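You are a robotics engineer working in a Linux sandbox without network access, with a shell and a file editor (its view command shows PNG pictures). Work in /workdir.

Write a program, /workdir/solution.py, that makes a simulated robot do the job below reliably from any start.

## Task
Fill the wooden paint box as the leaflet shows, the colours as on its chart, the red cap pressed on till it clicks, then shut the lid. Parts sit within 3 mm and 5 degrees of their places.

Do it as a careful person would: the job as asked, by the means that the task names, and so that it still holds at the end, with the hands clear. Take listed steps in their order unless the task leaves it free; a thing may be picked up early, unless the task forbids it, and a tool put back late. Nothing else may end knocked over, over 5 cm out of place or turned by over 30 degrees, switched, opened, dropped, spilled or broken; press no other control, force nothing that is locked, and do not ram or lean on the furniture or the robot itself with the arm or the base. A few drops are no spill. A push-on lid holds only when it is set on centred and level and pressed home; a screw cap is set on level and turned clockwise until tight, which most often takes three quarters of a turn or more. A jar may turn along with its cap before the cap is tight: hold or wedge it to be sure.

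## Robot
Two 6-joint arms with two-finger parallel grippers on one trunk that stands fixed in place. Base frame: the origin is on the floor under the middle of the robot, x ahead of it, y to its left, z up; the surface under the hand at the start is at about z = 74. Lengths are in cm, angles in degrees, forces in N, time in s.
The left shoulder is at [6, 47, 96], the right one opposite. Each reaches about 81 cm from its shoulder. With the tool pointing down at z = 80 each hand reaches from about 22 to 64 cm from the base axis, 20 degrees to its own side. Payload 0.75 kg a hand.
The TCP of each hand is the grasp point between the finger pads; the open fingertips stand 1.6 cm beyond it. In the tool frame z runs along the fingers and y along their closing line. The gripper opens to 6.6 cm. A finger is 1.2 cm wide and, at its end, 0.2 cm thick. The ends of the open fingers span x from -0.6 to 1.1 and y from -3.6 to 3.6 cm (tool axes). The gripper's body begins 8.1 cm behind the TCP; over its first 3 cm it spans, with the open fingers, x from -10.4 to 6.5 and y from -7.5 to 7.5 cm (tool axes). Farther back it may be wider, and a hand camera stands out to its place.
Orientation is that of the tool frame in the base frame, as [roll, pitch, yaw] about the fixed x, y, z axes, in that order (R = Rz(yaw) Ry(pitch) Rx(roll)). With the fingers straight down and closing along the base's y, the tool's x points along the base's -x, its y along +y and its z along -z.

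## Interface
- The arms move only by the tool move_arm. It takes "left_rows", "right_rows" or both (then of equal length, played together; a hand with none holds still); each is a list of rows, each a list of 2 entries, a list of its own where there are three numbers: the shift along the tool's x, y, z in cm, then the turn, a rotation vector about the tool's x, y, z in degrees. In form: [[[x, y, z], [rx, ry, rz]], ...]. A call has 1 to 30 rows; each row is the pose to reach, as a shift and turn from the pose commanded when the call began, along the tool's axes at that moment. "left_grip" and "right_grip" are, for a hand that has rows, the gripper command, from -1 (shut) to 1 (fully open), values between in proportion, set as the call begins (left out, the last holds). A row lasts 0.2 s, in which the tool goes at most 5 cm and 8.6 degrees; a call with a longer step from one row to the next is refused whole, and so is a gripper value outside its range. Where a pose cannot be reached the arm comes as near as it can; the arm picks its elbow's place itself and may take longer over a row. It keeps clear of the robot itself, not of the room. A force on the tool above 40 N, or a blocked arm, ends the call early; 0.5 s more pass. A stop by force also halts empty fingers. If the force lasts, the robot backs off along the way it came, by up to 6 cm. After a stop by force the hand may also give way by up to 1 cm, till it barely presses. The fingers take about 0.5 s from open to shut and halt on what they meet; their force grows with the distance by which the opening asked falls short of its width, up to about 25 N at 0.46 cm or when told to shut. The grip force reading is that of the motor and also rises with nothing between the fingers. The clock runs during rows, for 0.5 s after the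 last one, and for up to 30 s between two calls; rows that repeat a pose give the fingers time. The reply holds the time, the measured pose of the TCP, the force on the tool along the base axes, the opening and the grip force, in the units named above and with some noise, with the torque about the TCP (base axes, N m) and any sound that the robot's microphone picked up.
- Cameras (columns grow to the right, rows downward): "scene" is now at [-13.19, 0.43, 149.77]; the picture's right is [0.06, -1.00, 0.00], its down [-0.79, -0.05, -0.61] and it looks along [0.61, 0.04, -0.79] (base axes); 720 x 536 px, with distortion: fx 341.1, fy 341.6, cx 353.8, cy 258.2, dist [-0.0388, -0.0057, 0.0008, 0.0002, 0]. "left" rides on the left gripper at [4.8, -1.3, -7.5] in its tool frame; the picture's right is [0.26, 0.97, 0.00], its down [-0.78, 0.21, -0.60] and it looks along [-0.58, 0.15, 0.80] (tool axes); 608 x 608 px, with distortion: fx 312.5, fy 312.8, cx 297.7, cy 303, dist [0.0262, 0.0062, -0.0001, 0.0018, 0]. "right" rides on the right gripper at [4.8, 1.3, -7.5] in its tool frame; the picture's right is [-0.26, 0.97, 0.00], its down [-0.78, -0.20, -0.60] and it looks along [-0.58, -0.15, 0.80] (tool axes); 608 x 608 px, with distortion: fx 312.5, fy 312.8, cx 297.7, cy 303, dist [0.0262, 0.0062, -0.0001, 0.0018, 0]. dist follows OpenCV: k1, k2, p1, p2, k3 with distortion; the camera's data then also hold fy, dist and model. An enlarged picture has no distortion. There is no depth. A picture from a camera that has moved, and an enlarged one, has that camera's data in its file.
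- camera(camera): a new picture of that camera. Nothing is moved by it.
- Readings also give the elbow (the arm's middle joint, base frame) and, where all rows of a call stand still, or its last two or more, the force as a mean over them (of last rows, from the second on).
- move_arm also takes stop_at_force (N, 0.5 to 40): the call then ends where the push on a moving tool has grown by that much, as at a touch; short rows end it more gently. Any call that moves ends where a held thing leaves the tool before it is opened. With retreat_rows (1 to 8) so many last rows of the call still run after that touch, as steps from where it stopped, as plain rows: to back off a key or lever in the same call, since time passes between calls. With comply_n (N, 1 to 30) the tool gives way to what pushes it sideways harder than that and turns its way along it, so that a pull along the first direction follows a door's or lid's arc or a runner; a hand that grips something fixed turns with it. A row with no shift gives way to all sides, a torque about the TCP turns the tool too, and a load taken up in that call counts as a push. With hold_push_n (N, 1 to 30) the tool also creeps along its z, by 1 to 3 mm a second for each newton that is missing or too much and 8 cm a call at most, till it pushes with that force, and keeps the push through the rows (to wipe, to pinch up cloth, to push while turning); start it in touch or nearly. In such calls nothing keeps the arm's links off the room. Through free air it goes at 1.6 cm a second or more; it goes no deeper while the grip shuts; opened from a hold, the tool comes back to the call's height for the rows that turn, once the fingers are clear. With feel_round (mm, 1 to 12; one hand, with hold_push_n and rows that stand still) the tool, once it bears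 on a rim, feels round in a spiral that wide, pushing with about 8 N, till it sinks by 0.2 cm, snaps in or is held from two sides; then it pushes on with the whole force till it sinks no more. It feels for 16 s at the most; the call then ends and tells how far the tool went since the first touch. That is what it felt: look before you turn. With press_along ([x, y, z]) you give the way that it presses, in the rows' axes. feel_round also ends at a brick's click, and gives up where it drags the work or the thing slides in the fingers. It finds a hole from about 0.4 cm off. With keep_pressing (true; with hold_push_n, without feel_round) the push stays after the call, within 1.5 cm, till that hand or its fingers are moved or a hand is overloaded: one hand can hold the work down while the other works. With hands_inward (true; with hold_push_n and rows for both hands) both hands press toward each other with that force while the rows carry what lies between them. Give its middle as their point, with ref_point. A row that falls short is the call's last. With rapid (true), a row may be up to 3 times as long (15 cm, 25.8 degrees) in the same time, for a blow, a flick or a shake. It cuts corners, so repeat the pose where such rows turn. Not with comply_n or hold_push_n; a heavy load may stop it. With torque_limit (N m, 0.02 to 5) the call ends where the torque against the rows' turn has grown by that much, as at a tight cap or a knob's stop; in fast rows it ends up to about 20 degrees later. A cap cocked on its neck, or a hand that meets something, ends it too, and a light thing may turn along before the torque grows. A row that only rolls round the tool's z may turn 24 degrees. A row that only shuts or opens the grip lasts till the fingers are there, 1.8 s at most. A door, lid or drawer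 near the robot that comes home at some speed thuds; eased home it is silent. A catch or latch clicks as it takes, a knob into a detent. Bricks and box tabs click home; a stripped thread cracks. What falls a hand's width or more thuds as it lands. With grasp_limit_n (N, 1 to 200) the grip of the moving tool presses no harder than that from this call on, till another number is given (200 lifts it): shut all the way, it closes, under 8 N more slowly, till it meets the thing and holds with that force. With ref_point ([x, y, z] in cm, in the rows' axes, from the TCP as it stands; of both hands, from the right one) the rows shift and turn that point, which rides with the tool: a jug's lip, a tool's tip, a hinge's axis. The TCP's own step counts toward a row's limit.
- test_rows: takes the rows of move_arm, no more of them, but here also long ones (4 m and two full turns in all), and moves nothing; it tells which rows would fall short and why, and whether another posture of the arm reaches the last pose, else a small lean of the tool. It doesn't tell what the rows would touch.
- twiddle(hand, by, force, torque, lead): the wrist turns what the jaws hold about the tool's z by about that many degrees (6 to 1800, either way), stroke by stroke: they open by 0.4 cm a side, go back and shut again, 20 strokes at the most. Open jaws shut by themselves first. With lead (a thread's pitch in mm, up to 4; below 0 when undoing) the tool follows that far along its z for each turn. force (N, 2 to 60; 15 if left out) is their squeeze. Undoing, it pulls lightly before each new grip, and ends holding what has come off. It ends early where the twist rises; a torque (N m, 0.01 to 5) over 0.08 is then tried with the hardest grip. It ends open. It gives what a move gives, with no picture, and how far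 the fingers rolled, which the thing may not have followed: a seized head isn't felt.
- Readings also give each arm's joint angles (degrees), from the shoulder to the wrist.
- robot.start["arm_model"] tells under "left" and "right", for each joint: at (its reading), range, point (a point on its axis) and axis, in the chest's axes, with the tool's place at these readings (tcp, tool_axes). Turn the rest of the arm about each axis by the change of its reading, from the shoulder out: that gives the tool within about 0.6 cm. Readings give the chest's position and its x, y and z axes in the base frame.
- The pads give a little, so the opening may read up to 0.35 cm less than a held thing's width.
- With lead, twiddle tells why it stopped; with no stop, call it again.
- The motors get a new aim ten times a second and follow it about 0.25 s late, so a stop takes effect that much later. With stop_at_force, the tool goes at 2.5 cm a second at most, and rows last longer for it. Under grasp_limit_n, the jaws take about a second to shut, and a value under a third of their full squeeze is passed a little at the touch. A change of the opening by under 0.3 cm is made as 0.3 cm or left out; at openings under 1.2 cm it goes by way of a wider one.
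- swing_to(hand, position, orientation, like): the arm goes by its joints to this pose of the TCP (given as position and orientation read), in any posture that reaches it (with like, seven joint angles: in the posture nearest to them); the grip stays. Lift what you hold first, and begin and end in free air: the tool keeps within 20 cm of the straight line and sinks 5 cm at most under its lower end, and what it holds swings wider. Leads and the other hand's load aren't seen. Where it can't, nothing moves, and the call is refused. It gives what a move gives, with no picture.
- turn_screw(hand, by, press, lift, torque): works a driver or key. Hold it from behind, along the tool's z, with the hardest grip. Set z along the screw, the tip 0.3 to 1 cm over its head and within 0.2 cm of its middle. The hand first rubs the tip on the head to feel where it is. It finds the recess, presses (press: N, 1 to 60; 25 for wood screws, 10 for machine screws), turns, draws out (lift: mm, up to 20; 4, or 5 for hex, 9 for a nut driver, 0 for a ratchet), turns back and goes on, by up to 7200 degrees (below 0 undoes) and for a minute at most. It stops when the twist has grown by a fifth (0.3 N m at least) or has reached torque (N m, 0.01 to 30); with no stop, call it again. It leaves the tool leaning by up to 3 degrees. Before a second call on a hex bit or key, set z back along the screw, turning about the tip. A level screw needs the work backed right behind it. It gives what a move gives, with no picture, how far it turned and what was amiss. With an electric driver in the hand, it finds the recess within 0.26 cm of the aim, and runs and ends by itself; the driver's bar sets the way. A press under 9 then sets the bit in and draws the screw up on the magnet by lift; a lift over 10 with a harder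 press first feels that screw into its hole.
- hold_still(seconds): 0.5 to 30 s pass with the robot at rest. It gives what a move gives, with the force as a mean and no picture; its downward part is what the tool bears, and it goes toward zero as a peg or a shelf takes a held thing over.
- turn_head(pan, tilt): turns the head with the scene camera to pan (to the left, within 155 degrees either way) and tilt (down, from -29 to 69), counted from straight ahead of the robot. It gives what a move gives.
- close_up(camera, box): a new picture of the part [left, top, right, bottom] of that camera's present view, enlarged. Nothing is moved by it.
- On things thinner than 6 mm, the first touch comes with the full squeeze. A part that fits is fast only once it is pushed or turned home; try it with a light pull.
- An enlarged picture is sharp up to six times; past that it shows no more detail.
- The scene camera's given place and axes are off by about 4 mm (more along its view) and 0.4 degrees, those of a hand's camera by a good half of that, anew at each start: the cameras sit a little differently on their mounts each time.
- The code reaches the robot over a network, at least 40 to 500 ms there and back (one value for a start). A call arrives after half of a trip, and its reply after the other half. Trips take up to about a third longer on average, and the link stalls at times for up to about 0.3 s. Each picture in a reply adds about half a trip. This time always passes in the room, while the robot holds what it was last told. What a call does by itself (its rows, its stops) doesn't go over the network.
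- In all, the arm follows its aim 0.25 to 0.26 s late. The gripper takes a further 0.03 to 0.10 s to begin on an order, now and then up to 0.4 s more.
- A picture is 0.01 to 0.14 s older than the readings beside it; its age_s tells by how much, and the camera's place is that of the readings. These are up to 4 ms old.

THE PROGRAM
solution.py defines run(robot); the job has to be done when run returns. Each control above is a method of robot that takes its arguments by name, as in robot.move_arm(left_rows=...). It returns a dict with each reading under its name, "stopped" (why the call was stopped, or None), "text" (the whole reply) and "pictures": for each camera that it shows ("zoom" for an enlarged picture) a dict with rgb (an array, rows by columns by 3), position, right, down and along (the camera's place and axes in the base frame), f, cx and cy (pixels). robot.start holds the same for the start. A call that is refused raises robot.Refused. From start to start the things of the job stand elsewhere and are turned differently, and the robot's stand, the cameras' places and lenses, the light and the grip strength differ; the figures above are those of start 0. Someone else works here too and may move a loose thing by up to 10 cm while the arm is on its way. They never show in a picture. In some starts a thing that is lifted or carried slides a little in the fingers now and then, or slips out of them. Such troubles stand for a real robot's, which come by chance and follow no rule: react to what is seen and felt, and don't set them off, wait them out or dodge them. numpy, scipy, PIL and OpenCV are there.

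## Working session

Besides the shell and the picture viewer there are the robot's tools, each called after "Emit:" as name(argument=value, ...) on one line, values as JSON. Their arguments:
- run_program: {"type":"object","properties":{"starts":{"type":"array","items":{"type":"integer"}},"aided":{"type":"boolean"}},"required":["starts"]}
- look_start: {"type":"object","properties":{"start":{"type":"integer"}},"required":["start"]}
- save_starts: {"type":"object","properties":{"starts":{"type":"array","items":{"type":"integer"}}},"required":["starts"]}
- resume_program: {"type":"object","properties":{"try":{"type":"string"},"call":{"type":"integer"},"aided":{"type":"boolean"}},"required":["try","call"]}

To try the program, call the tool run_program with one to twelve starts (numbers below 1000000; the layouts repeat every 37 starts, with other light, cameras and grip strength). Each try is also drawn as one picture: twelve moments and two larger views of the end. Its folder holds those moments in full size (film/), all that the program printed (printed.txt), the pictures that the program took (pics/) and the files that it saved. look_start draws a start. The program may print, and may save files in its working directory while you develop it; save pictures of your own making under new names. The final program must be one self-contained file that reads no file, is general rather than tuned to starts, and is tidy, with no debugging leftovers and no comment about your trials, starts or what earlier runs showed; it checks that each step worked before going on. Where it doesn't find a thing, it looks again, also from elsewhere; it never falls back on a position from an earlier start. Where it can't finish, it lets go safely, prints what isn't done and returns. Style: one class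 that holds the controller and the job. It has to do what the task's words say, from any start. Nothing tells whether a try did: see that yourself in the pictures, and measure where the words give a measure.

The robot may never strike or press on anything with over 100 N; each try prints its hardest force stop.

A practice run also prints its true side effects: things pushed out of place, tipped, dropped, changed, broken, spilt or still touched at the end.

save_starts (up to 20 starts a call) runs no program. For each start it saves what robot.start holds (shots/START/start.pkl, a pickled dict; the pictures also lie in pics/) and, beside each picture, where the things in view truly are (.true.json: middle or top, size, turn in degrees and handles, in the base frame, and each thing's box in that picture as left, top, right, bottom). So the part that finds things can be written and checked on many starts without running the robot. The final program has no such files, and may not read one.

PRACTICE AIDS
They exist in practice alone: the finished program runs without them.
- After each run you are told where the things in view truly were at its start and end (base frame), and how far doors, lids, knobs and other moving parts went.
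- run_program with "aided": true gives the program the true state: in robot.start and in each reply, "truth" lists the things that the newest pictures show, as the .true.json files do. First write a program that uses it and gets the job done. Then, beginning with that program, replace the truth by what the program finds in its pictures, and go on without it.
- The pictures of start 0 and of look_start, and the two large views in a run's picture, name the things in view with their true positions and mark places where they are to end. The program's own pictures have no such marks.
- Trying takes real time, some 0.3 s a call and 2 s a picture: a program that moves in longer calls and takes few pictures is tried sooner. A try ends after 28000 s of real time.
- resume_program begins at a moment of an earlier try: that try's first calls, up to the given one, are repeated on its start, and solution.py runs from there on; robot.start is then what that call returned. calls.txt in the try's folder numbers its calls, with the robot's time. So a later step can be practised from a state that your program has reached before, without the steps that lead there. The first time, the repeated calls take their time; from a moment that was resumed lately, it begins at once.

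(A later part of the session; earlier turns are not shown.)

```bash
cd /workdir; sed -n 1,480p src/60_job.py
```

```text
class PaintBoxJob:
    """The controller of both arms, and the job. A step that can't go on raises RuntimeError."""

    def __init__(self, robot):
        self.robot = robot
        self.state = dict(robot.start)
        self.random = np.random.default_rng(0)
        self.lenses = {camera: view_of(picture) for camera, picture in robot.start['pictures'].items()}
        self.arms = {hand: Record(errors=np.zeros(len(ERROR_SPREAD)), mount=np.eye(4), aim=None, trim=np.zeros(6),
                                  camera=inv(self.reading(hand)) @ self.lenses[hand].pose,
                                  synced=False, astir=False, load=None, grasp=None) for hand in HANDS}
        self.box = None
        self.home = None
        self.lid = LID_OPEN
        self.room = None
        self.poses = {}
        self.placed = []
        self.clicked = False

    # Readings and pictures.

    def call(self, control, **arguments):
        try:
            self.state.update(getattr(self.robot, control)(**arguments))
        except self.robot.Refused as refusal:
            raise RuntimeError(f'{control} was refused: {refusal}') from None
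        self.clicked |= any(sound in self.state['text'].partition('heard')[2] for sound in ('click', 'snap'))
        return self.state

    def reading(self, hand):
        axes = Rotation.from_euler('xyz', self.state[f'{hand}_orientation'], degrees=True)
        return pose(self.state[f'{hand}_position'], axes.as_matrix())

    def angles(self, hand, T=None):
        """The joint readings now, or those at which the tool truly has the pose T."""
        return backward(hand, self.reading(hand)) if T is None else true_angles(hand, self.arms[hand].errors, T)

    def tool(self, hand):
        """Where the tool truly is."""
        return true_pose(hand, self.arms[hand].errors, self.angles(hand))

    def opening(self, hand):
        return self.state[f'{hand}_width']

    def lens(self, hand, tool):
        """A hand's camera as it stands with the tool at this pose."""
        arm = self.arms[hand]
        return Record(**{**vars(self.lenses[hand]), 'pose': tool @ arm.mount @ arm.camera})

    def look(self, camera, points=None):
        """A new picture with the camera's true pose, enlarged on the points if some are given."""
        if camera in HANDS and self.arms[camera].astir:
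            self.call('hold_still', seconds=2.0 if self.angles(camera)[2] < STRETCHED else 0.5)
            self.arms[camera].astir = False
        if points is None:
            view = view_of(self.call('camera', camera=camera)['pictures'][camera])
        else:
            lens = self.lens(camera, self.tool(camera)) if camera in HANDS else self.lenses[camera]
            size = np.array(lens.image.shape[1::-1])
            uv = np.clip(pixels(lens, points), 0, size)
            half = size / 2 * np.clip((np.ptp(uv, axis=0) / size).max(), 1 / 6, 0.99)
            middle = np.clip((uv.min(0) + uv.max(0)) / 2, half, size - half)
            box = [int(edge) for edge in np.r_[middle - half, middle + half]]
            view = view_of(self.call('close_up', camera=camera, box=box)['pictures']['zoom'])
        if camera in HANDS:
            arm = self.arms[camera]
            view.angles = backward(camera, view.pose @ inv(arm.camera))
            view.tool = true_pose(camera, arm.errors, view.angles)
            view.pose = view.tool @ arm.mount @ arm.camera
            view.hidden = mask_of(view, finger_shapes(view.tool, self.opening(camera)))
        return view

    # Moving.

    def sync(self, hand):
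        """Makes the commanded pose a known one; the hand is in free air."""
        arm, q = self.arms[hand], self.angles(hand)
        arm.aim = forward(hand, q - droop(q)[0])
        self.call('swing_to', hand=hand, position=arm.aim[:3, 3].tolist(),
                  orientation=Rotation.from_matrix(arm.aim[:3, :3]).as_euler('xyz', degrees=True).tolist())
        arm.synced = True

    def send(self, hand, aims, opening=None, **options):
        """Plays commanded poses; tells why the arm stopped early, if it did."""
        arm = self.arms[hand]
        arm.astir = True
        rows = [T for A, B in zip([arm.aim] + aims, aims) for T in between(A, B, 4.8, 8.2)]
        if opening is not None:
            options[f'{hand}_grip'] = float(np.clip(2 * opening / FULL_OPENING - 1, -1, 1))
        for first in range(0, len(rows), 30):
            steps = [inv(arm.aim) @ T for T in rows[first:first + 30]]
            options[f'{hand}_rows'] = [[T[:3, 3].tolist(), rotvec(T).tolist()] for T in steps]
            stopped = self.call('move_arm', **options)['stopped']
            if stopped:
                arm.aim, arm.synced = self.reading(hand), False
                break
            arm.aim = rows[first:first + 30][-1]
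        if arm.load and self.opening(hand) < 0.5 * min(PARTS[arm.load].size):
            name, arm.load = arm.load, None
            self.poses[name] = self.tool(hand) @ inv(arm.grasp)
            raise RuntimeError(f'the {name} slipped out of the fingers')
        return stopped

    def play(self, hand, poses, pushes=None, **options):
        """Takes the true tool through the poses, allowing for the joints' droop and friction."""
        arm, q = self.arms[hand], self.angles(hand)
        sense, aims = np.zeros(6), []
        for i, T in enumerate(poses):
            goal = self.angles(hand, T)
            if pushes is not None:
                goal = goal + give(hand, goal, pushes[i])
            sense = np.where(np.abs(goal - q) > 0.04, np.clip((goal - q) / 0.15, -1, 1), sense)
            sag, band = droop(goal)
            aims.append(forward(hand, goal - sag + sense * band + arm.trim))
            q = goal
        return self.send(hand, aims, **options)

    def move(self, hand, T, step=2.5, **options):
        """Goes straight to a pose."""
        return self.play(hand, between(self.tool(hand), T, step, 2.2 * step), **options)

    def settle(self, hand, T, within=0.12, tries=4):
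        """Brings the fingertips to a pose in free air by the readings; tells how far off they are."""
        arm = self.arms[hand]
        for attempt in range(tries + 1):
            error = inv(T) @ self.tool(hand)
            off = max(norm(carry(error, TIP) - TIP), 0.12 * norm(rotvec(error)))
            if off < within or attempt == tries or self.move(hand, T):
                return off
            arm.trim += np.clip(0.5 * (self.angles(hand, T) - self.angles(hand)), -0.3, 0.3)

    def grip(self, hand, opening, **options):
        """Opens or shuts the fingers where the hand is."""
        self.send(hand, [self.arms[hand].aim] * 3, opening, **options)
        return self.opening(hand)

    def part_blocks(self, *but):
        """The loose parts and those in the box, as blocks."""
        poses = {**self.poses, **{name: self.box @ seat_of(name) for name in self.placed}}
        return [(T, PARTS[name].size) for name, T in poses.items() if name not in but]

    def obstacles(self, *but):
        """The plinth, the box's deck and lid and the parts, as blocks."""
        blocks = [plinth()] + self.part_blocks(*but)
        if self.box is not None:
            blocks += lid_walls(self.box, self.lid) + box_blocks(self.box)[:1] * ('deck' not in but)
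        return blocks

    def outline(self, hand):
        """Points on the gripper and on what it holds, in the tool frame."""
        arm = self.arms[hand]
        points = list(gripper_points(self.opening(hand)))
        if arm.load:
            points.append(carry(inv(arm.grasp), hull_points(PARTS[arm.load].size)))
        return np.vstack(points)

    def free_run(self, hand, path, points, blocks, margin, start=None, spare=1.0):
        """How many of these poses the arm can pass smoothly, with the points clear of the blocks."""
        last = start
        for done, T in enumerate(path):
            q = self.angles(hand, T)
            if (slack(q) < spare or last is not None and np.abs(q - last).max() > 40
                    or gap(np.vstack([carry(T, points), forearm_points(hand, q)]), blocks) < margin):
                return done
            last = q
        return len(path)

    def route(self, hand, goal, floor):
        """A free way up, across with nothing lower than the floor, and down to the goal."""
        start, points, blocks = self.tool(hand), self.outline(hand), self.obstacles(self.arms[hand].load)
        margin = 0.7 if self.arms[hand].errors.any() else 2.5
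        near_start, near_goal = (min(margin, gap(carry(T, points), blocks) - 0.15) for T in (start, goal))
        spare = min(0.0, slack(self.angles(hand)) - 0.5)
        middle = (start[:2, 3] + goal[:2, 3]) / 2
        vias = [None] + list(middle + self.random.uniform((-22, -18), (8, 18), (40, 2)))

        def length(option):
            rise, via, spin = option
            spots = np.array([start[:2, 3]] + [via] * (via is not None) + [goal[:2, 3]])
            over_floor = self.arms[hand].load is not None and via is not None and via[0] < self.room.front + 4
            return norm(np.diff(spots, axis=0)).sum() + 5 * rise + 0.01 * abs(spin) + 100 * over_floor

        options = [(rise, via, spin) for rise in (0, 1, 3, 8, 14, 20) for via in vias for spin in (0, 360, -360)]
        for rise, via, spin in sorted(options, key=length):
            a, b = (drawn_in(hand, raised(T, max(0, floor + rise - carry(T, points)[:, 2].min()))) for T in (start, goal))
            path = [start]
            for leg, room in ((between(start, a), near_start),
                              ([drawn_in(hand, T) for T in sweep(a, b, via, spin)], min(near_start, near_goal)),
                              (between(b, goal), near_goal)):
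                if self.free_run(hand, leg, points, blocks, room, self.angles(hand, path[-1]), spare) < len(leg):
                    break
                path += leg
            else:
                return path[1:]
        raise RuntimeError(f'the {hand} arm has no free way')

    def travel(self, hand, goal, floor=TABLE + 5, **options):
        """Goes to a pose by a free way."""
        arm = self.arms[hand]
        if not arm.synced:
            self.sync(hand)
        arm.trim[:] = 0
        stopped = self.play(hand, self.route(hand, goal, floor), **options)
        if stopped:
            raise RuntimeError(f'the {hand} arm was stopped on its way: {stopped}')

    def park(self, hand):
        """Takes an arm out of the scene camera's view and out of the other arm's way."""
        goal = pose((27, -SENSE[hand] * 58, 101), leaning(180, -10))
        if norm(self.tool(hand)[:3, 3] - goal[:3, 3]) > 4:
            self.travel(hand, goal, TABLE + 8)

    # Finding the box, and by it the arms' errors.

    def deck_model(self, step=0.25):
        """The edge model of the box's lower half with the parts that are in it."""
        def edges(eye):
            found = [deck_edges(eye, self.placed, step)]
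            for name in self.placed:
                own = moved(seat_of(name), PARTS[name].edges(eye - seat_of(name)[:3, 3]))
                found.append(own[own[:, 2] > 0.1][::int(step / 0.05)])
            found = np.vstack(found)
            for name in self.placed:
                found = found[~behind(found[:, :3], eye, seat_of(name), PARTS[name].size, -0.15)]
            return found

        return edges

    def find_box(self):
        """Finds the box in the scene camera's view, with both arms out of the way."""
        for hand in HANDS:
            self.park(hand)
        for area in ((25, 70, -24, 20), (20, 75, -50, 0), (20, 75, 0, 50)):
            view = self.look('scene', np.array([(x, y, DECK) for x in area[:2] for y in np.add(area[2:], (-8, 8))]))
            guesses = search(view, self.deck_model(0.7), area, DECK, np.arange(0, 360, 3), 4)
            fits = [fit(view, guess.pose, self.deck_model(), freedom(np.eye(4), (0.3, 0.3, 0), (0, 0, 2)))
                    for guess in guesses]
            best = max(fits, key=lambda found: found.count)
            if best.met > 0.45:
                self.box = best.pose
                return view
        raise RuntimeError('the box is not to be seen')

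    def viewpoints(self, hand, count):
        """Tool poses above the lid's height from which the deck shows, as unlike each other as may be."""
        options, body = [], np.vstack(gripper_points(FULL_OPENING))
        deck = deck_edges(20 * Z, step=1.5)[:, :3]
        for _ in range(4000):
            x, y, z, azimuth, lean, roll = self.random.uniform((-20, -20, 21, 0, -15, -20), (10, 20, 26, 360, 40, 20))
            T = pose(self.box[:3, 3] + (x, y, z), leaning(azimuth, lean) @ turn(X, roll))
            q = self.angles(hand, T)
            if slack(q) < 4 or abs(q[3]) > 70 or carry(T, body)[:, 2].min() < DECK + 18:
                continue
            lens = self.lens(hand, T)
            uv = pixels(lens, carry(self.box, deck))
            free = inside(lens, uv, 30) & ((uv[:, 1] < 210) | (np.abs(uv[:, 0] - 304) < 90))
            free &= ~behind(carry(self.box, deck), lens.pose[:3, 3], *box_blocks(self.box)[1], 0.5)
            options.append((free.mean(), q * (2, 1, 1, 1.5, 1.5, 0.7), T))
        options = sorted(options, key=lambda option: -option[0])[:max(4 * count, len(options) // 5)]
        chosen = options[:1]
        while len(chosen) < min(count, len(options)):
            chosen.append(max(options, key=lambda option: min(norm(option[1] - q) for _, q, _ in chosen)))
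        return [T for _, _, T in sorted(chosen, key=lambda option: option[1][5])]

    def calibrate(self, hand):
        """Learns how the camera sits by the fingers, and the arm's errors by views of the box."""
        arm = self.arms[hand]
        for _ in range(3):
            box, sightings, mounts = self.box, [], []
            for T in self.viewpoints(hand, 7):
                self.travel(hand, T, DECK + 18, opening=FULL_OPENING)
                view = self.look(hand)
                found = fit(view, box, self.deck_model(), freedom(inv(box) @ view.tool, 0.6, 3.5))
                if found.met > 0.6:
                    sightings.append((view.angles, inv(view.pose) @ found.pose))
                del view.hidden
                view.pose = arm.camera
                fingers = fit(view, np.eye(4), finger_edges, freedom(arm.camera, (0.17, 0.17, 0.25), 0.25))
                if fingers.met > 0.7:
                    mounts.append(np.r_[fingers.pose[:3, 3], rotvec(fingers.pose)])
            self.find_box()
            if len(sightings) < 5 or not mounts or shift_between(box, self.box) > 0.5:
                continue
            middle = np.median(mounts, 0)
            mount = inv(pose(middle[:3], turn(middle[3:])))

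            def misses(errors):
                poses = [inv(box) @ true_pose(hand, errors, q) @ mount @ arm.camera @ seen for q, seen in sightings]
                return np.array([np.r_[T[:3, 3] / 0.08, rotvec(T) / 0.2] for T in poses])

            errors = least_squares(lambda e: np.r_[misses(e).ravel(), e / ERROR_SPREAD], arm.errors,
                                   loss='soft_l1', f_scale=2).x
            if (np.abs(misses(errors)).max(1) < 3).sum() >= 5:
                arm.errors, arm.mount = errors, mount
                return
        raise RuntimeError(f'the {hand} arm could not be calibrated')

    def sight_box(self, hand, view=None):
        """Corrects the box's pose from a hand's camera; tells whether the box was where it should be."""
        view = view or self.look(hand)
        near, whole = carry(inv(self.box) @ view.tool, TIP) * (1, 1, 0), self.deck_model(0.15)

        def model(eye):
            edges = whole(eye)
            return edges[norm(edges[:, :3] - near) < 10]

        tries = [(self.box, freedom(pose(near), (off, off, 0.2), (0.3, 0.3, 3.5 * off))) for off in (0.3, 0.6)]
        best = best_fit(view, model, tries, 0.75)
        self.note('box', 'box', view, best, self.box)
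        if best.met < 0.6 or best.count < 60:
            return False
        self.box = best.pose
        return True

    def require_box(self, hand, view, T, size):
        """Corrects the box's pose from a picture with a part before it, or else from a wider one."""
        for wider in (False, True):
            view = self.look(hand) if wider else Record(**vars(view))
            view.hidden = np.maximum(view.hidden, mask_of(view, [carry(T, hull_points(size))]))
            if self.sight_box(hand, view):
                return
        raise RuntimeError('the box is not where it was')

    # Bringing the box within both arms' reach.

    def survey_room(self):
        """Finds the table's free stretch round the box: its front edge, its right and left limits."""
        view, scale = self.look('scene'), 3
        x, y = self.box[:2, 3]
        points, image, _ = plan_view(view, (15, x + 14, y - 32, y + 32), TABLE, scale)
        flat_points, eye = points.reshape(-1, 3), view.pose[:3, 3]
        hidden = np.any([behind(flat_points, eye, *block, 1.2) for block in box_blocks(self.box)], 0)
        hidden = hidden.reshape(points.shape[:2])
        hue = np.log(cv2.medianBlur(image, 5) + 8)
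        hue -= hue.mean(2, keepdims=True)
        beside = cv2.dilate(hidden.astype(np.uint8), np.ones((5 * scale,) * 2)).astype(bool) & ~hidden
        colours = hue[beside][::5]
        mat = colours[(norm(colours[:, None] - colours[::5]) < 0.08).sum(1).argmax()]
        share = hue @ mat / (mat @ mat)
        free = (share > 0.5) & (norm(hue - share[..., None] * mat) < 0.6 * norm(mat))
        xs, ys = points[:, 0, 0], points[0, :, 1]
        rows = (free | hidden)[:, np.abs(ys - y) < 10].mean(1) > 0.6
        front = xs[np.convolve(rows, np.ones(2 * scale), 'valid').argmax()]
        within = (xs > front + 3) & (xs < front + 30)
        taken = (~free & ~hidden)[within].mean(0) > 0.12
        right, left = ys[taken & (ys < y - 6)].max(initial=y - 25), ys[taken & (ys > y + 6)].min(initial=y + 25)
        self.room = Record(front=front, right=right, left=left)

    def in_room(self, x, y, yaw):
        """The box's pose nearest to this one that stands well on the table and clear of everything."""
        base, lid = (carry(T, hull_points(size)) for T, size in box_blocks(flat(0, 0, DECK, yaw)))
        points = np.vstack([base, lid])
        sides = points[points[:, 2] < DECK + 0.5, 1]
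        low, high = self.room.right + 1 - sides.min(), self.room.left - 1 - sides.max()
        weight = (base.mean(0) + lid.mean(0)) / 2
        x = max(x, self.room.front + 9 - min(weight[0], 0), PLINTH_FRONT + 4 - points[points[:, 2] < PLINTH_TOP + 2, 0].min())
        return flat(x, np.clip(y, low, high) if low < high else (low + high) / 2, DECK, yaw)

    def best_place(self):
        """The pose of the box, open toward the paints, in which its pockets and lid are best reached."""
        here, options = self.box, []
        for yaw, y in product((-95, -110, -125), (-3, 3, 9)):
            place = self.in_room(37, y, yaw)
            if any(shift_between(place, other) < 2 for _, other in options):
                continue
            self.box = self.home = place
            cost = 2 * 6 * np.exp(-self.lid_stroke(place, LID_OPEN).ease / 5) + 0.01 * abs(wrap(yaw - yaw_of(here)))
            for name, handover in (('yellow', (0, 8)), ('blue', (0, 8)), ('black', (0, 8)), ('dish', (3, 0)), ('brush', (3, 0))):
                cost += min((self.hold_costs(name).min((1, 2)) + handover).min(), 50)
            options.append((cost, place))
        self.box = here
        self.note('goals', 'box', [(round(c, 1), T[:2, 3].round(1), round(yaw_of(T))) for c, T in options])
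        return min(options, key=lambda option: option[0])[1]

    def box_path(self, overhang):
        """The poses through which the box slides home; it turns where it hangs little over the table's edge."""
        here = flat(*self.box[:2, 3], DECK, yaw_of(self.box))
        spin = wrap(yaw_of(self.home) - yaw_of(here))
        yaws = yaw_of(here) + np.linspace(0, spin, int(abs(spin) / 5) + 2)
        extent = max(np.abs(turn(Z, yaw)[0, :2]) @ (BOX_LENGTH / 2, BOX_WIDTH / 2) for yaw in yaws)
        x = max(min(self.room.front + extent - overhang, here[0, 3]), self.home[0, 3])
        path = [here]
        for T in [self.in_room(x, self.home[1, 3], yaw) for yaw in yaws] + [self.home]:
            path += between(path[-1], T, 1.5)
        return path[1:]

    def best_stroke(self, path):
        """The hand and the hold that take the box farthest along the path."""
        best, lid = None, box_blocks(np.eye(4))[1:]
        filling = [(seat_of(name), PARTS[name].size) for name in self.placed]
        for (x, y), azimuths, span in pinches():
            points = np.vstack(gripper_points(span + 1.6))
            for azimuth, lean, hand in product(azimuths, (-15, 0, 10, 20, 30, 38), HANDS):
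                hold = tips_at((x, y, 0.45 * np.sin(np.radians(abs(lean))) - 0.6), leaning(azimuth, lean))
                if (gap(carry(hold, points), lid) < 1.0 or gap(carry(hold, points), filling) < 0.1
                        or slack(self.angles(hand, raised(self.box @ hold, 4))) < 1):
                    continue
                done, last = -1, None
                for box in [self.box] + path:
                    if not self.free_run(hand, [box @ hold], points, [plinth(), box_blocks(box)[1]], 1.0, last):
                        break
                    done, last = done + 1, self.angles(hand, box @ hold)
                merit = done - 0.2 * np.hypot(x, y - 3) - 0.04 * abs(lean - 10)
                if done > 0 and (best is None or merit > best.merit):
                    best = Record(merit=merit, hand=hand, hold=hold, span=span, path=path[:done])
        if best is None:
            raise RuntimeError('the box is out of reach')
        return best

    def slide_box(self, stroke):
        """Takes hold of the box and slides it along a stroke."""
        hand, hold, arm = stroke.hand, stroke.hold, self.arms[stroke.hand]
        planned = self.box
        self.travel(hand, raised(self.box @ hold, 3.5), opening=min(stroke.span + 1.8, FULL_OPENING))
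        if not self.sight_box(hand) or shift_between(planned, self.box) > 1.5:
            return
        self.settle(hand, raised(self.box @ hold, 1.0), 0.2)
        self.move(hand, self.box @ hold, 0.5)
        self.settle(hand, self.box @ hold, 0.15, 2)
        self.note('stroke', hand, hold[:3, 3], carry(hold, TIP), stroke.span, len(stroke.path))
        if abs(self.grip(hand, 0, grasp_limit_n=200) - stroke.span) < 0.5:
            hold, done = raised(inv(self.box) @ self.tool(hand), 0.15), 0
            for _ in range(len(stroke.path)):
                lag = shift_between(self.tool(hand), stroke.path[max(done - 1, 0)] @ hold)
                if done == len(stroke.path) and lag < 0.8:
                    break
                onward = stroke.path[done:done + 2] if lag < 3 else []
                done += len(onward)
                poses = [box @ hold for box in onward or stroke.path[done - 1:done]]
                stopped = self.play(hand, poses)
                self.note('slide', hand, done, 'lag %.1f' % lag, self.angles(hand, poses[-1]) - self.angles(hand), arm.trim, self.opening(hand), self.state[hand + '_contact_force'], show(inv(poses[-1]) @ self.tool(hand)))
                if stopped or abs(self.opening(hand) - stroke.span) > 0.6:
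                    break
                behind_by = self.angles(hand, poses[-1]) - self.angles(hand)
                arm.trim = np.clip(arm.trim + 0.5 * behind_by, -MOST_TRIM, MOST_TRIM)
        arm.trim[:] = 0
        self.box = self.tool(hand) @ inv(hold)
        self.move(hand, self.tool(hand))
        self.grip(hand, stroke.span + 1.2)
        self.move(hand, drawn_in(hand, raised(self.tool(hand), 3)), 1)

    def fetch_box(self, play):
        """Slides the box home, where both arms can work in it, unless it is there but for some play."""
        for attempt in range(ATTEMPTS):
            off = inv(self.home) @ self.box
            if max(norm(off[:2, 3]), abs(yaw_of(off)) / 4) < play + 0.2 * attempt:
                return
            try:
                self.slide_box(self.best_stroke(self.box_path(2.5 + 0.7 * attempt)))
            except RuntimeError as setback:
                print(f'Trying again: {setback}.')
                self.free_hands()
            self.find_box()
            self.note('got', 'box', show(self.box), show(self.home))

    # Finding the parts.

    def assign(self, tiles, names):
        """Notes where these parts lie, as far as the tiles show them."""
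        for name in names:
            self.poses.pop(name, None)
        for group in [[name for name in names if name in COLOURS]] + [[name] for name in names if name not in COLOURS]:
            if not group:
                continue
            taken = [T[:2, 3] for T, _ in self.part_blocks()]
            found = sightings(tiles, PARTS[group[0]], len(group) + 3, taken)
            merits = np.array([[seen.merit - (1.5 * unlike(seen.colour, PAINTS[name]) if name in PAINTS else 0)
                                for seen in found] for name in group])
            for i, j in zip(*linear_sum_assignment(np.maximum(merits, 0.4), maximize=True)):
                if merits[i, j] > 0.45:
                    self.poses[group[i]] = self.grounded(found[j].pose)

    def over_box(self, T):
        return (np.abs(carry(inv(self.box), T[:3, 3])[:2]) < (BOX_LENGTH / 2, BOX_WIDTH / 2)).all()

    def grounded(self, T):
        """A pose as the scene camera sees it, brought up along the line of sight if it lies on the box."""
        sight = self.lenses['scene'].pose[:3, 3] - T[:3, 3]
        lifted = pose(sight * (DECK - 0.3 - T[2, 3]) / sight[2]) @ T
        return lifted if self.over_box(lifted) else T
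```

```bash
cd /workdir; sed -n 481,970p src/60_job.py
```

```text
    def part_model(self, name, T):
        """The edge model of a part that lies at T, without what the deck hides of it."""
        def edges(eye):
            found = PARTS[name].edges(eye)
            points, eye = (carry(inv(self.box) @ T, p) for p in (found[:, :3], eye))
            passing = (points + (eye - points) * (points[:, 2:] / (points[:, 2:] - eye[2])))[:, :2]
            x, y, length, width = POCKETS.get(name, POCKETS['pot'])
            through = (np.abs(passing - (x, y)) < (length / 2 - 0.05, width / 2 - 0.05)).all(1)
            return found[(points[:, 2] > 0.1) | through & (PARTS[name].period == 360)]

        return edges if self.over_box(T) else PARTS[name].edges

    def survey(self, names, area=None):
        """Looks for parts with the scene camera, all over the mat if no area is given."""
        front, back, right, left = area or (self.room.front - 3, self.room.front + 35, self.room.right - 35, self.room.left + 32)
        xs, ys = np.linspace(front, back, int((back - front) / 25) + 2), np.linspace(right, left, int((left - right) / 27) + 2)
        lid, tiles = box_blocks(self.box)[1], []
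        for near, far in zip(xs, xs[1:]):
            for start, end in zip(ys, ys[1:]):
                view = self.look('scene', np.array(list(product((near - 3, far + 3), (start - 3, end + 3), [DECK]))))
                view.hidden = mask_of(view, [carry(lid[0], hull_points(lid[1]))])
                tiles.append((view, (near, far, start, end)))
        self.assign(tiles, names)

    def look_at(self, hand, T, size, margin):
        """A hand camera's picture, enlarged on a block and a margin round it."""
        return self.look(hand, carry(raised(T, -margin / 2), hull_points(np.add(size, (2 * margin, 2 * margin, margin)))))

    def sight_part(self, hand, name, off):
        """Corrects a loose part's pose from a hand's camera; tells whether it lies about where it should."""
        part, guess = PARTS[name], self.poses[name]
        view = self.look_at(hand, guess, part.size, 0.6 + 2.5 * off)
        sight = unit(self.lenses['scene'].pose[:3, 3] - guess[:3, 3])
        tries = [(pose(shift * sight) @ guess, leeway(part, (0.7 * off, 0.7 * off, 0.5 * off), 1, 8 * off))
                 for shift in (0, off, -off)] + [(guess, leeway(part, 1.3 * off, 20 * off, 12 * off))]
        found = best_fit(view, self.part_model(name, guess), tries, 0.8)
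        again = fit(view, found.pose, self.part_model(name, found.pose), leeway(part, 0.4 * off, 20 * off, 6 * off))
        found = again if again.met > found.met + 0.04 else found
        self.note('sight', name, view, found, guess)
        if found.met < 0.5 or found.count < 30 or shift_between(guess, found.pose, 0) > 4 * off + 0.3:
            return False
        self.poses[name] = found.pose
        return True

    def note(self, *what):
        pass

    # Choosing how to take hold.

    def strain(self, hand, poses, points, blocks):
        """What speaks against these tool poses: joints near their ends, things near the gripper."""
        cost = 0.0
        for T in poses:
            q = self.angles(hand, T)
            if slack(q) < 2:
                return np.inf
            fingers, body = (carry(T, part) for part in points)
            wide = min(gap(np.vstack([body, forearm_points(hand, q)]), blocks), body[:, 2].min() - TABLE - 1)
            close = min(gap(fingers, blocks), fingers[:, 2].min() - TABLE)
            if wide < 0.3 or close < -0.15:
                return np.inf
            cost = max(cost, 6 * np.exp(-slack(q) / 8) + 4 * max(0, 1.3 - wide) + 12 * max(0, 0.35 - close))
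        return cost

    def surroundings(self, name, T):
        """What the fingers must keep off round a part that lies at T, as blocks."""
        lowest = carry(T, hull_points(PARTS[name].size))[:, 2].min()
        ground = flat(*T[:2, 3], min(lowest, BOARD) - 5.1), (8, 8, 5)
        return self.obstacles(name) + [ground]

    def hold_costs(self, name, T=None):
        """The cost of each hold (hand, azimuth, lean) on a part that lies at T, or that goes into the box."""
        part, blocks = PARTS[name], [] if T is None else self.surroundings(name, T)
        costs = np.full((2, len(part.azimuths), len(LEANS)), np.inf)
        for (i, hand), (j, azimuth), (k, lean) in product(*map(enumerate, (HANDS, part.azimuths, LEANS))):
            grasp = grasp_of(part, azimuth, lean)
            tool = (self.box @ seat_of(name) if T is None else T) @ grasp
            if tool[2, 2] > -0.68 or abs(tool[2, 1]) > 0.55 or slack(self.angles(hand, raised(tool, 4))) < 0:
                continue
            if T is None:
                costs[i, j, k] = self.best_corner(hand, name, grasp)[0]
            else:
                costs[i, j, k] = self.strain(hand, [tool], gripper_points(width_in(part, grasp) + 0.9), blocks)
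            costs[i, j, k] += (lean / 25) ** 2 / 2 + 6 * (1 + tool[2, 2])
        return costs

    def best_corner(self, hand, name, grasp):
        """The cost of taking a part into its place in this grasp, and the corner that should go first."""
        points = gripper_points(width_in(PARTS[name], grasp) + 0.2)
        blocks = self.obstacles(name, 'deck', 'pot' if name == 'cap' else name)
        drift = self.box[:3, :3].T @ (self.box[:3, 3] - self.home[:3, 3])
        options = []
        for corner in product((1, -1), repeat=2):
            poses = [self.box @ entry(name, corner, *stage) @ grasp for stage in ((-0.3, PARTS[name].bite, 1), (0.05, 0.6, 0.2))]
            options.append((self.strain(hand, poses, points, blocks) + 0.15 * way_of(name, corner) @ drift, corner))
        return min(options)

    def resting_places(self, name, count):
        """Poses on the bare mat, clear of the box, where a part may be put down on its way."""
        part, T, room, places = PARTS[name], self.poses[name], self.room, []
        attitudes = [np.eye(4)] + [pose(R=T)] * int(tilt_of(T) > 60)
        for _ in range(40 * count):
            x, y, yaw = self.random.uniform((room.front + 2, room.right, 0), (room.front + 30, room.left, 360))
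            place = flat(x, y, TABLE, yaw) @ attitudes[len(places) % len(attitudes)]
            points = carry(place, hull_points(part.size))
            if (len(places) < count and gap(points, self.obstacles(name)) > 2.5 and points[:, 0].min() > room.front
                    and room.right + 1.5 < points[:, 1].min() and points[:, 1].max() < room.left - 1.5):
                places.append(raised(place, TABLE - points[:, 2].min()))
        return places

    def plan(self, name):
        """The hand and grasp for a part, and where to put it down first if no grasp takes it into the box."""
        part = PARTS[name]
        step = 360 // len(part.azimuths)

        def link(here, there):
            costs = np.array([np.roll(here, -yaw // step, 1) + there for yaw in range(0, 360, part.period)])
            return costs.min(), np.unravel_index(costs.argmin(), costs.shape)

        start, T = min(((self.hold_costs(name, T), T) for T in rolls_of(part, self.poses[name])), key=lambda option: option[0].min())
        end = self.hold_costs(name)
        cost, choice, place = *link(start, end), None
        if cost > 16:
            places = self.resting_places(name, 30)
            tables = [self.hold_costs(name, place) for place in places]
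            last = [link(table, end)[0] for table in tables]
            for table, spot, direct in zip(tables, places, last):
                onward = min([direct] + [link(table, other)[0] + 6 + rest for other, rest in zip(tables, last)])
                first, how = link(start, table)
                if first + 6 + onward < cost:
                    cost, choice, place = first + 6 + onward, how, spot
        if cost == np.inf:
            raise RuntimeError(f'no hold was found for the {name}')
        turned, hand, azimuth, lean = choice
        self.poses[name] = T @ flat(0, 0, 0, turned * part.period)
        return Record(hand=HANDS[hand], grasp=grasp_of(part, part.azimuths[azimuth], LEANS[lean]), place=place, cost=cost)

    # Taking a part and putting it in.

    def approach(self, name):
        """Brings a hand over a part and measures the part from there; gives the plan that fits it."""
        for _ in range(3):
            plan = self.plan(name)
            self.note('plan', name, plan)
            hand, points = plan.hand, gripper_points(width_in(PARTS[name], plan.grasp) + 0.9)
            self.park(HANDS[hand == 'left'])
            self.travel(hand, raised(self.poses[name] @ plan.grasp, 4), TABLE + 4, opening=FULL_OPENING)
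            if not self.sight_part(hand, name, 0.5):
                raise RuntimeError(f'the {name} is not where it was')
            fingers = carry(self.poses[name] @ plan.grasp, points[0])
            for other, T in list(self.poses.items()):
                if other != name and gap(fingers, [(T, PARTS[other].size)]) < 0.9:
                    self.sight_part(hand, other, 0.4)
            if self.strain(hand, [self.poses[name] @ plan.grasp], points, self.surroundings(name, self.poses[name])) < 8:
                break
        return plan

    def take(self, name, hand, grasp):
        """Picks a part up from close above it."""
        part, arm, blocks = PARTS[name], self.arms[hand], self.surroundings(name, self.poses[name])
        width = width_in(part, grasp)
        opening = max(width + np.array([0.9, 1.2, 1.6]), key=lambda opening: min(
            (opening - width) / 2, gap(carry(self.poses[name] @ grasp, gripper_points(opening)[0]), blocks)))
        self.move(hand, raised(self.poses[name] @ grasp, 1.6), opening=opening)
        if not self.sight_part(hand, name, 0.15):
            raise RuntimeError(f'the {name} has moved')
        goal = self.poses[name] @ grasp
        self.settle(hand, raised(goal, 1.0), 0.2, 2)
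        self.move(hand, goal, 0.5)
        if self.settle(hand, goal, 0.15, 3) > 0.4:
            raise RuntimeError(f'the fingers did not get round the {name}')
        held = inv(self.tool(hand)) @ self.poses[name]
        self.note('grip', name, inv(goal) @ self.tool(hand))
        if not 0.6 * width < self.grip(hand, 0, grasp_limit_n=part.force) < width + 0.3:
            self.grip(hand, opening)
            raise RuntimeError(f'the {name} was not gripped')
        if part.period != 30:
            held = about(TIP, turn(np.degrees(np.cross(held[:3, :3] @ grasp[:3, 1], Y)))) @ held
        arm.load, arm.grasp = name, inv(pose(-carry(held, part.pinch * Z)[1] * Y) @ held)
        self.move(hand, drawn_in(hand, raised(self.tool(hand), 3)), 1.0)

    def sight_load(self, hand, view):
        """Measures how the held part sits in the fingers; tells whether it was seen there."""
        arm, part = self.arms[hand], PARTS[self.arms[hand].load]
        guess = view.tool @ inv(arm.grasp)
        found = fit(view, guess, part.edges, leeway(part, 0.08, 2, 1))
        if found.met < 0.7:
            slid = fit(view, guess, part.edges, leeway(part, 0.3, 8, 4))
            found = slid if slid.met > found.met + 0.08 else found
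        self.note('load', arm.load, view, found, guess)
        if found.met > 0.4:
            arm.grasp = inv(found.pose) @ view.tool
        return found.met > 0.4

    def sight_pocket(self, hand):
        """Measures the held part and the box round its place in one picture."""
        arm = self.arms[hand]
        size = PARTS[arm.load].size
        view = self.look_at(hand, self.box @ seat_of(arm.load), size, 3.5)
        if not self.sight_load(hand, view):
            raise RuntimeError(f'the {arm.load} does not sit in the fingers as it should')
        self.require_box(hand, view, view.tool @ inv(arm.grasp), size)

    def let_go(self, hand, play):
        """Opens the fingers a little, with no push left on them, and lifts the hand off."""
        arm = self.arms[hand]
        name, self.poses[arm.load], arm.load = arm.load, self.tool(hand) @ inv(arm.grasp), None
        arm.trim[:] = 0
        self.move(hand, self.tool(hand))
        self.grip(hand, width_in(PARTS[name], arm.grasp) + 2 * play)
        self.move(hand, raised(self.tool(hand), 1.2), 0.4)
        self.move(hand, drawn_in(hand, raised(self.tool(hand), 2.5)), opening=FULL_OPENING)

    def set_down(self, hand, place):
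        """Puts the held part down on the mat."""
        arm = self.arms[hand]
        self.travel(hand, raised(place @ arm.grasp, 2), TABLE + 4)
        self.sight_load(hand, self.look_at(hand, self.tool(hand) @ inv(arm.grasp), PARTS[arm.load].size, 1))
        self.move(hand, raised(place @ arm.grasp, -0.4), 0.4)
        self.let_go(hand, 0.5)

    def insert(self, hand):
        """Puts the held part into its place: one corner goes in and is pushed to its stop, the rest follows."""
        arm, name = self.arms[hand], self.arms[hand].load
        corner = self.best_corner(hand, name, arm.grasp)[1]
        stages = entry_stages(PARTS[name])

        def tool(*stage):
            return self.box @ entry(name, corner, *stage) @ arm.grasp

        self.travel(hand, tool(-0.3, -1.6), TABLE + 4)
        for _ in range(3):
            self.sight_pocket(hand)
            self.settle(hand, tool(-0.3, -0.3), 0.15, 3)
            way = self.box[:3, :3] @ way_of(name, corner)
            self.play(hand, [tool(*stage[:3]) for stage in stages], [side * way - down * Z for *_, side, down in stages])
            self.note('stage', name, hand, 'seat', corner)
            off = inv(self.box @ seat_of(name)) @ self.tool(hand) @ inv(arm.grasp)
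            if off[2, 3] < (0.3 if name == 'cap' else 0.4):
                self.box = self.box @ pose(off[:3, 3] * (1, 1, 0))
                if name == 'cap':
                    self.press(hand, self.tool(hand), 24)
                return self.let_go(hand, 0.25)
            arm.trim[:] = 0
            self.move(hand, raised(self.tool(hand), 1.5), 0.6)
        raise RuntimeError(f'the {name} does not go into its place')

    def press(self, hand, T, most):
        """Presses down ever harder from a pose, till the cap clicks."""
        for force in range(6, most + 1, 6):
            if self.clicked or self.play(hand, [T] * 3, [(less - force) * Z for less in (4, 2, 0)]):
                break
            self.note('press', 'cap', force, show(inv(T) @ self.tool(hand)), self.state[hand + '_contact_force'])

    def press_cap(self, hand):
        """Presses the cap on with the shut fingertips."""
        top = tips_at(carry(self.box @ seat_of('cap'), PARTS['cap'].size[2] * Z), self.tool(hand))
        self.move(hand, raised(top, 1), opening=0)
        self.settle(hand, raised(top, 1))
        self.move(hand, top, 0.4)
        self.press(hand, top, 36)
        self.move(hand, drawn_in(hand, raised(top, 3)), 1.0)

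    def sits(self, view, name):
        """Whether a picture shows a part in its place."""
        part, seat = PARTS[name], self.box @ seat_of(name)
        snug, loose = (fit(view, seat, self.part_model(name, seat), twists) for twists in (
            leeway(part, (0.04 + part.play, 0.08, 0.05), 0.4, 0.5), leeway(part, 0.1 + part.play, 3, 1.5)))
        found = loose if loose.met > snug.met + 0.12 else snug
        self.note('seated', name, view, found, seat)
        self.note('snug', name, 'snug %.2f loose %.2f discord %.2f' % (snug.met, loose.met, discord(view, seat, part.marks)), show(inv(seat) @ loose.pose))
        return found.met > 0.55 and misfit(name, inv(seat) @ found.pose) < 0.22

    def seated(self, hand, name):
        """Looks with a hand's camera whether a part sits in its place."""
        if norm(self.poses[name][:3, 3] - (self.box @ seat_of(name))[:3, 3]) > 1.0:
            return False
        view = self.look_at(hand, self.box @ seat_of(name), PARTS[name].size, 3.5)
        self.require_box(hand, view, self.poses[name], PARTS[name].size)
        if not self.sits(view, name):
            return False
        if name == 'cap' and not self.clicked:
            self.press_cap(hand)
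        return True

    def free_hands(self):
        """Lifts the hands clear, and puts back whatever they still hold."""
        for hand, arm in self.arms.items():
            if self.tool(hand)[2, 3] < DECK + 5:
                arm.trim[:] = 0
                self.move(hand, drawn_in(hand, raised(self.tool(hand), 3)), 1.0)
            if arm.load:
                self.set_down(hand, self.poses[arm.load])

    def locate(self, name):
        """Looks for a part again, first round where it was."""
        if name in self.poses:
            x, y = self.poses[name][:2, 3]
            self.survey([name], (x - 12, x + 12, y - 13, y + 13))
        if name not in self.poses:
            self.survey([name])
        if name not in self.poses:
            raise RuntimeError(f'the {name} is not to be seen')

    def advance(self, name):
        """Takes a part one step on: into the box, or to a spot on the way. Tells whether it is in."""
        plan = self.approach(name)
        if self.seated(plan.hand, name):
            return True
        self.take(name, plan.hand, plan.grasp)
        if plan.place is not None:
            self.set_down(plan.hand, plan.place)
            return False
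        self.insert(plan.hand)
        if self.seated(plan.hand, name):
            return True
        if not self.sight_part(plan.hand, name, 0.4):
            raise RuntimeError(f'the {name} does not sit in its place')
        return False

    def put_in(self, name):
        """Takes a part to its place in the box, and starts anew from wherever it is after a setback."""
        known = name in self.poses
        for _ in range(ATTEMPTS):
            try:
                if not known:
                    self.free_hands()
                    self.find_box()
                    self.fetch_box(3.5)
                    self.locate(name)
                known = True
                if self.advance(name):
                    self.placed.append(name)
                    del self.poses[name]
                    return
            except RuntimeError as setback:
                print(f'Trying again: {setback}.')
                self.note('ERR', name, setback)
                known = False
        raise RuntimeError(f'the {name} could not be put in')

    # Shutting the lid.

    def lid_stroke(self, box, angle):
        """The hand, and its poses in the box's frame, that best take the lid down by its tab."""
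        fingers, body = gripper_points(TAB_WIDTH)
        points = np.vstack([fingers[fingers[:, 2] < 0], body])
        best = Record(ease=0, hand=None)
        for hand, azimuth, first, last in product(HANDS, (270, 90), range(15, 80, 5), range(20, 50, 5)):
            def hold(a):
                return tab_hold(a, azimuth, np.interp(a, (0, 60, LID_OPEN), (last, (first + last) / 2, first)))

            ease = np.inf
            for a in np.linspace(angle, 0, 7):
                T = box @ hold(a)
                q = self.angles(hand, T)
                ease = min(ease, slack(q))
                if ease <= best.ease:
                    break
                near = np.vstack([carry(T, points), forearm_points(hand, q)])
                ease = min(ease, 25 * gap(near, [plinth()] + box_blocks(box, a)))
            if ease > best.ease:
                best = Record(ease=ease, hand=hand, holds=[hold(a) for a in np.r_[np.arange(angle, 6, -2), np.arange(min(angle, 6), -1.1, -0.4)]])
        return best

    def sight_lid(self, view, angles):
        """Measures the lid's angle, and by it the box's pose; tells whether the lid was seen near one of the angles."""
        tries = [(self.box @ lid_frame(angle), np.vstack([freedom(inv(lid_frame(angle)), (0.3, 0.3, 0.1), (0, 0, 1.5)),
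                                                          freedom(np.eye(4), 0, (2, 0, 0))])) for angle in angles]
        found = best_fit(view, lid_edges, tries, 0.85)
        self.note('box', 'lid', view, found, tries[0][0])
        if found.met < 0.5:
            return False
        self.lid = np.degrees(np.arctan2(-found.pose[2, 1], found.pose[2, 2]))
        self.box = found.pose @ inv(lid_frame(self.lid))
        return True

    def find_lid(self):
        """Finds how far the lid is open, with both arms out of the way."""
        for hand in HANDS:
            self.park(hand)
        view = self.look('scene', carry(self.box, hull_points((BOX_LENGTH + 3, BOX_WIDTH + 10, BOX_WIDTH))))
        if not self.sight_lid(view, np.arange(0, LID_OPEN + 1, 4)):
            self.find_box()
            self.lid = LID_OPEN
        self.note('lid', 'angle', self.lid, show(self.box))

    def lower_lid(self, force):
        """Pinches the lid's tab lightly, so that it can turn between the fingers, and eases the lid home."""
        stroke = self.lid_stroke(self.box, self.lid)
        if stroke.hand is None:
            raise RuntimeError('the lid is out of reach')
        hand, first = stroke.hand, stroke.holds[0]
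        self.travel(hand, self.box @ first @ pose(-3.5 * Z), opening=FULL_OPENING)
        if not self.sight_lid(self.look(hand), [self.lid]):
            raise RuntimeError('the lid is not where it was')
        poses = [self.box @ hold for hold in stroke.holds]
        self.settle(hand, poses[0] @ pose(-1.8 * Z), 0.2)
        self.move(hand, poses[0], 0.4)
        self.settle(hand, poses[0])
        self.grip(hand, 0, grasp_limit_n=force)
        self.note('tab', hand, stroke.ease, self.opening(hand))
        for done in range(0, len(poses), 15):
            if abs(self.opening(hand) - TAB_WIDTH) > 0.4 or self.play(hand, poses[done:done + 15]):
                break
            self.note('lid', hand, show(inv(poses[done:done + 15][-1]) @ self.tool(hand)), self.opening(hand))
            self.lid = max(self.lid - 30, 0)
        self.move(hand, self.tool(hand))
        self.grip(hand, TAB_WIDTH + 2)
        self.move(hand, self.tool(hand) @ pose(-3.5 * Z), 1.0)

    def shut_lid(self):
        """Lowers the lid till it is seen to be shut."""
        for attempt in range(ATTEMPTS):
            try:
                self.lower_lid(min(10 + 4 * attempt, 22))
            except RuntimeError as setback:
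                print(f'Trying again: {setback}.')
            self.find_lid()
            if self.lid < 2:
                return
        raise RuntimeError('the lid does not shut')

    # The job.

    def prepare(self):
        """Learns the room and the arms, finds the parts and brings the box within reach."""
        self.find_box()
        self.survey_room()
        self.note('room', 'box', show(self.box), vars(self.room))
        for hand in HANDS:
            self.calibrate(hand)
        self.survey(ORDER)
        self.note('survey', 'missing', [name for name in ORDER if name not in self.poses])
        self.home = self.best_place()
        self.fetch_box(1.5)

    def review(self):
        """Looks the box over, and takes the parts that don't seem to sit in it off the list."""
        self.find_box()
        view = self.look('scene', carry(self.box, hull_points((BOX_LENGTH + 1, BOX_WIDTH + 1, 2))))
        for name in list(self.placed):
            if not (name == 'pot' and 'cap' in self.placed or self.sits(view, name)):
                self.placed.remove(name)
                self.poses[name] = self.box @ seat_of(name)

    def fill(self):
        """Puts in the parts that aren't in the box yet, in the leaflet's order."""
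        for name in ORDER:
            if name not in self.placed and (name != 'cap' or 'pot' in self.placed):
                try:
                    self.put_in(name)
                except RuntimeError as failure:
                    print(f'Left for now: {failure}.')
                    self.free_hands()
                self.note('done', name)

    def work(self):
        """Does the job; if it can't be finished, lets go and tells what is left."""
        try:
            self.prepare()
            self.note('done', 'ready')
            self.fill()
            self.review()
            self.fill()
            if len(self.placed) == len(ORDER):
                self.find_box()
                self.shut_lid()
        except RuntimeError as failure:
            print(f'Stopped: {failure}.')
        try:
            self.free_hands()
            for hand in HANDS:
                self.park(hand)
        except RuntimeError as failure:
            print(f'The hands could not be cleared: {failure}.')
        left = [f'putting in the {name}' for name in ORDER if name not in self.placed]
        left += ['hearing the cap click'] * (not self.clicked) + ['shutting the lid'] * int(self.lid >= 2)
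        print(f'Not done: {", ".join(left)}.' if left else 'The paint box is filled and shut.')


def run(robot):
    PaintBoxJob(robot).work()
```

```bash
cd /workdir; cat exp/common.py exp/full.py tools/build.sh tools/d.py tools/notes.py tools/off.py; ls runs/024_start8 | head -20; ls tools exp
```

```text
import pickle, time, base64, zlib
np.set_printoptions(precision=2,suppress=True,linewidth=200)
def show(T): return f"{T[:3,3]} {np.round(rotvec(T),1)}"
class J(PaintBoxJob):
    n=0
    def truth(s,name):
        t=[t for t in s.state.get('truth',[]) if name in t['name']]
        return t[0] if t else None
    def t(s): return s.state['clock']
    def dump(s,f):
        pickle.dump({k:v for k,v in vars(s).items() if k not in('robot','state','lenses','log')},open(f,'wb'))
    def say(s,*a):
        open('log.txt','a').write(f"{s.t():6.1f} #{s.n} "+' '.join(str(x) for x in a)+'\n')
    def call(s,control,**a):
        r=PaintBoxJob.call(s,control,**a); s.n+=1
        if r.get('stopped'): s.say('STOP',control,r['stopped'])
        for l in r['text'].split(chr(10)):
            if 'heard' in l: s.say('SOUND',l)
        return r
    def note(s,kind,name,*a):
        if kind in('sight','load','box','seated'):
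            view,f,guess=a; d=inv(guess)@f.pose
            col=colours_at(view,f.pose,PAN.marks).mean(0) if name in COLOURS else None
            s.say(kind,name,show(d),'met %.2f n %d'%(f.met,f.count),'' if col is None else 'rgb %s %s'%(col.astype(int),[(c,round(float(unlike(col,PAINTS[c])),2)) for c in sorted(PAINTS,key=lambda c:unlike(col,PAINTS[c]))[:2]]))
            pickle.dump((kind,name,{k:v for k,v in vars(view).items() if k not in('image','hidden')},guess,f.pose,s.box,list(s.placed),{h:s.opening(h) for h in HANDS}),open('notes.pkl','ab'))
            im=view.image.clip(0,255).astype(np.uint8)[...,::-1].copy()
            if hasattr(f,'edges'):
                for p,h in zip(pixels(view,carry(f.pose,f.edges[:,:3])),f.hit): cv2.circle(im,tuple(int(x) for x in np.rint(p*8)),10,(0,255,0) if h else (0,0,255),-1,cv2.LINE_AA,3)
            cv2.imwrite(f'n{s.n:04d}_{kind}_{name}.jpg',im)
        elif kind=='stage':
            hand,what,corner=a; T=inv(s.box)@s.tool(hand)@inv(s.arms[hand].grasp); d=inv(seat_of(name))@T
            low=np.r_[corner or (0,0),0]*PARTS[name].size/2
            s.say(what,name,corner,'corner',carry(d,low)-low-[0,0,.8],'rot',np.round(rotvec(d),1),'F',s.state[hand+'_contact_force'],'w',s.opening(hand))
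        elif kind=='plan':
            p=a[0]; g=p.grasp; s.say('PLAN',name,p.hand,'az %.0f lean %.0f'%(np.degrees(np.arctan2(g[1,1],g[0,1]))+90,-np.degrees(np.arcsin(g[2,0]))),'cost %.1f'%p.cost,'stage',None if p.place is None else p.place[:2,3])
        elif kind=='done': s.dump(f'state_{s.n}_{name}.pkl')
        elif kind=='grip': s.say(kind,name,show(a[0]))
        else: s.say(kind,name,*a)
def resumed(robot,blob):
    st=dict(robot.start); pics={}
    for c in ('scene','left','right'): r=robot.camera(camera=c); pics[c]=r['pictures'][c]
    st.update(r); st['pictures']=pics
    class R:
        start=st
        def __getattr__(s,k): return getattr(robot,k)
    j=J(R()); vars(j).update(pickle.loads(zlib.decompress(base64.b64decode(blob))))
    return j
def run(robot):
    J(robot).work()
#!/bin/bash
# build.sh [experiment file]: joins the parts into solution.py
cd /workdir; cat src/*.py > lib.py; cp lib.py solution.py
if [ -n "$1" ]; then cat "$@" >> solution.py; fi
python3 -c "import ast;ast.parse(open('solution.py').read())"
import sys; sys.path[:0]=['/workdir','/workdir/tools']
from u import load, save, json, pickle, Image
from lib import *
import time, glob, os
def V(f): return view_of(load(f))
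def draw(view,res,im=None,sc=1):
    if im is None: im=cv2.resize(view.image,None,fx=sc,fy=sc,interpolation=cv2.INTER_CUBIC).clip(0,255).astype(np.uint8)
    if hasattr(res,'edges'):
        uv=pixels(view,carry(res.pose,res.edges[:,:3]))
        for p,h in zip(uv,res.hit): cv2.circle(im,tuple(int(a) for a in np.rint(((p+.5)*sc-.5)*8)),8,(0,255,0) if h else (255,0,0),-1,cv2.LINE_AA,3)
    return im
def sheet(ims,n,f='view/a.png',sc=1):
    if sc!=1: ims=[cv2.resize(a,None,fx=sc,fy=sc,interpolation=cv2.INTER_AREA) for a in ims]
    H=max(a.shape[0] for a in ims);W=max(a.shape[1] for a in ims); n=min(n,len(ims))
    o=np.zeros((-(-len(ims)//n)*H,n*W,3),np.uint8)
    for i,a in enumerate(ims): o[i//n*H:i//n*H+a.shape[0],i%n*W:i%n*W+a.shape[1]]=np.clip(a,0,255)
    save(f,o)
def show(T): return f"{T[:3,3]} rot {rotvec(T)}"
def HV(run,n,hand,st,opening=6.6):
    v=V(glob.glob(f'runs/{run}/pics/{n:03d}_*.png')[0][:-4]); arm=st['arms'][hand]
    v.angles=backward(hand,v.pose@inv(arm.camera)); v.tool=true_pose(hand,arm.errors,v.angles); v.pose=v.tool@arm.mount@arm.camera
    v.hidden=mask_of(v,finger_shapes(v.tool,opening)); return v
import lib; lib.show=show
from d import *
def notes(run):
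    """(kind,name,view,guess,fit,box,placed,openings) of a run; views are matched to the pictures by their pose"""
    out=[]; f=open(f'runs/{run}/notes.pkl','rb')
    while True:
        try: out.append(pickle.load(f))
        except EOFError: break
    return out
def pics(run):
    return [(f[:-5],json.load(open(f))) for f in sorted(glob.glob(f'runs/{run}/pics/*.json')) if 'true' not in f]
def view_for(run,note,st,P=None):
    kind,name,meta,guess,fp,box,placed,op=note
    for f,js in (P or pics(run)):
        if abs(js['f']-meta['focal'][0])<1e-3 and abs(js['cx']-meta['centre'][0])<1e-3:
            v=V(f)
            for hand in HANDS:
                q=backward(hand,v.pose@inv(st['arms'][hand].camera))
                if np.abs(q-meta['angles']).max()<1e-3:
                    vars(v).update(meta); v.hand=hand; v.hidden=mask_of(v,finger_shapes(v.tool,op[hand])); v.file=f; return v
def state(run): return pickle.load(open(sorted(glob.glob(f'runs/{run}/state_*'),key=lambda f:int(f.split('state_')[1].split('_')[0]))[0],'rb'))
from d import *
def offline(f,s=8):
    class R: start=pickle.load(open(f'shots/{s}/start.pkl','rb'))
    j=PaintBoxJob(R()); vars(j).update(pickle.load(open(f,'rb'))); j.home=j.home if j.home is not None else j.box
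    return j
calls.txt
film
film.png
log.txt
n0063_box_box.jpg
n0095_sight_yellow.jpg
n0098_sight_yellow.jpg
n0111_sight_yellow.jpg
n0114_sight_yellow.jpg
n0123_box_box.jpg
n0123_load_yellow.jpg
n0132_box_box.jpg
n0132_seated_yellow.jpg
n0136_sight_orange.jpg
n0139_sight_orange.jpg
n0146_box_box.jpg
n0146_load_orange.jpg
n0156_box_box.jpg
n0156_seated_orange.jpg
n0160_sight_red.jpg
exp:
arm.py
base.py
blob.py
cal.pkl
common.py
e10.py
e11.py
e12.py
e13.py
e14.py
e15.py
e2.py
e3.py
e4.py
e5.py
e6.py
e7.py
e8.py
e9.py
full.py

tools:
blob.sh
build.sh
d.py
notes.py
off.py
sheet.py
tile.py
u.py
```

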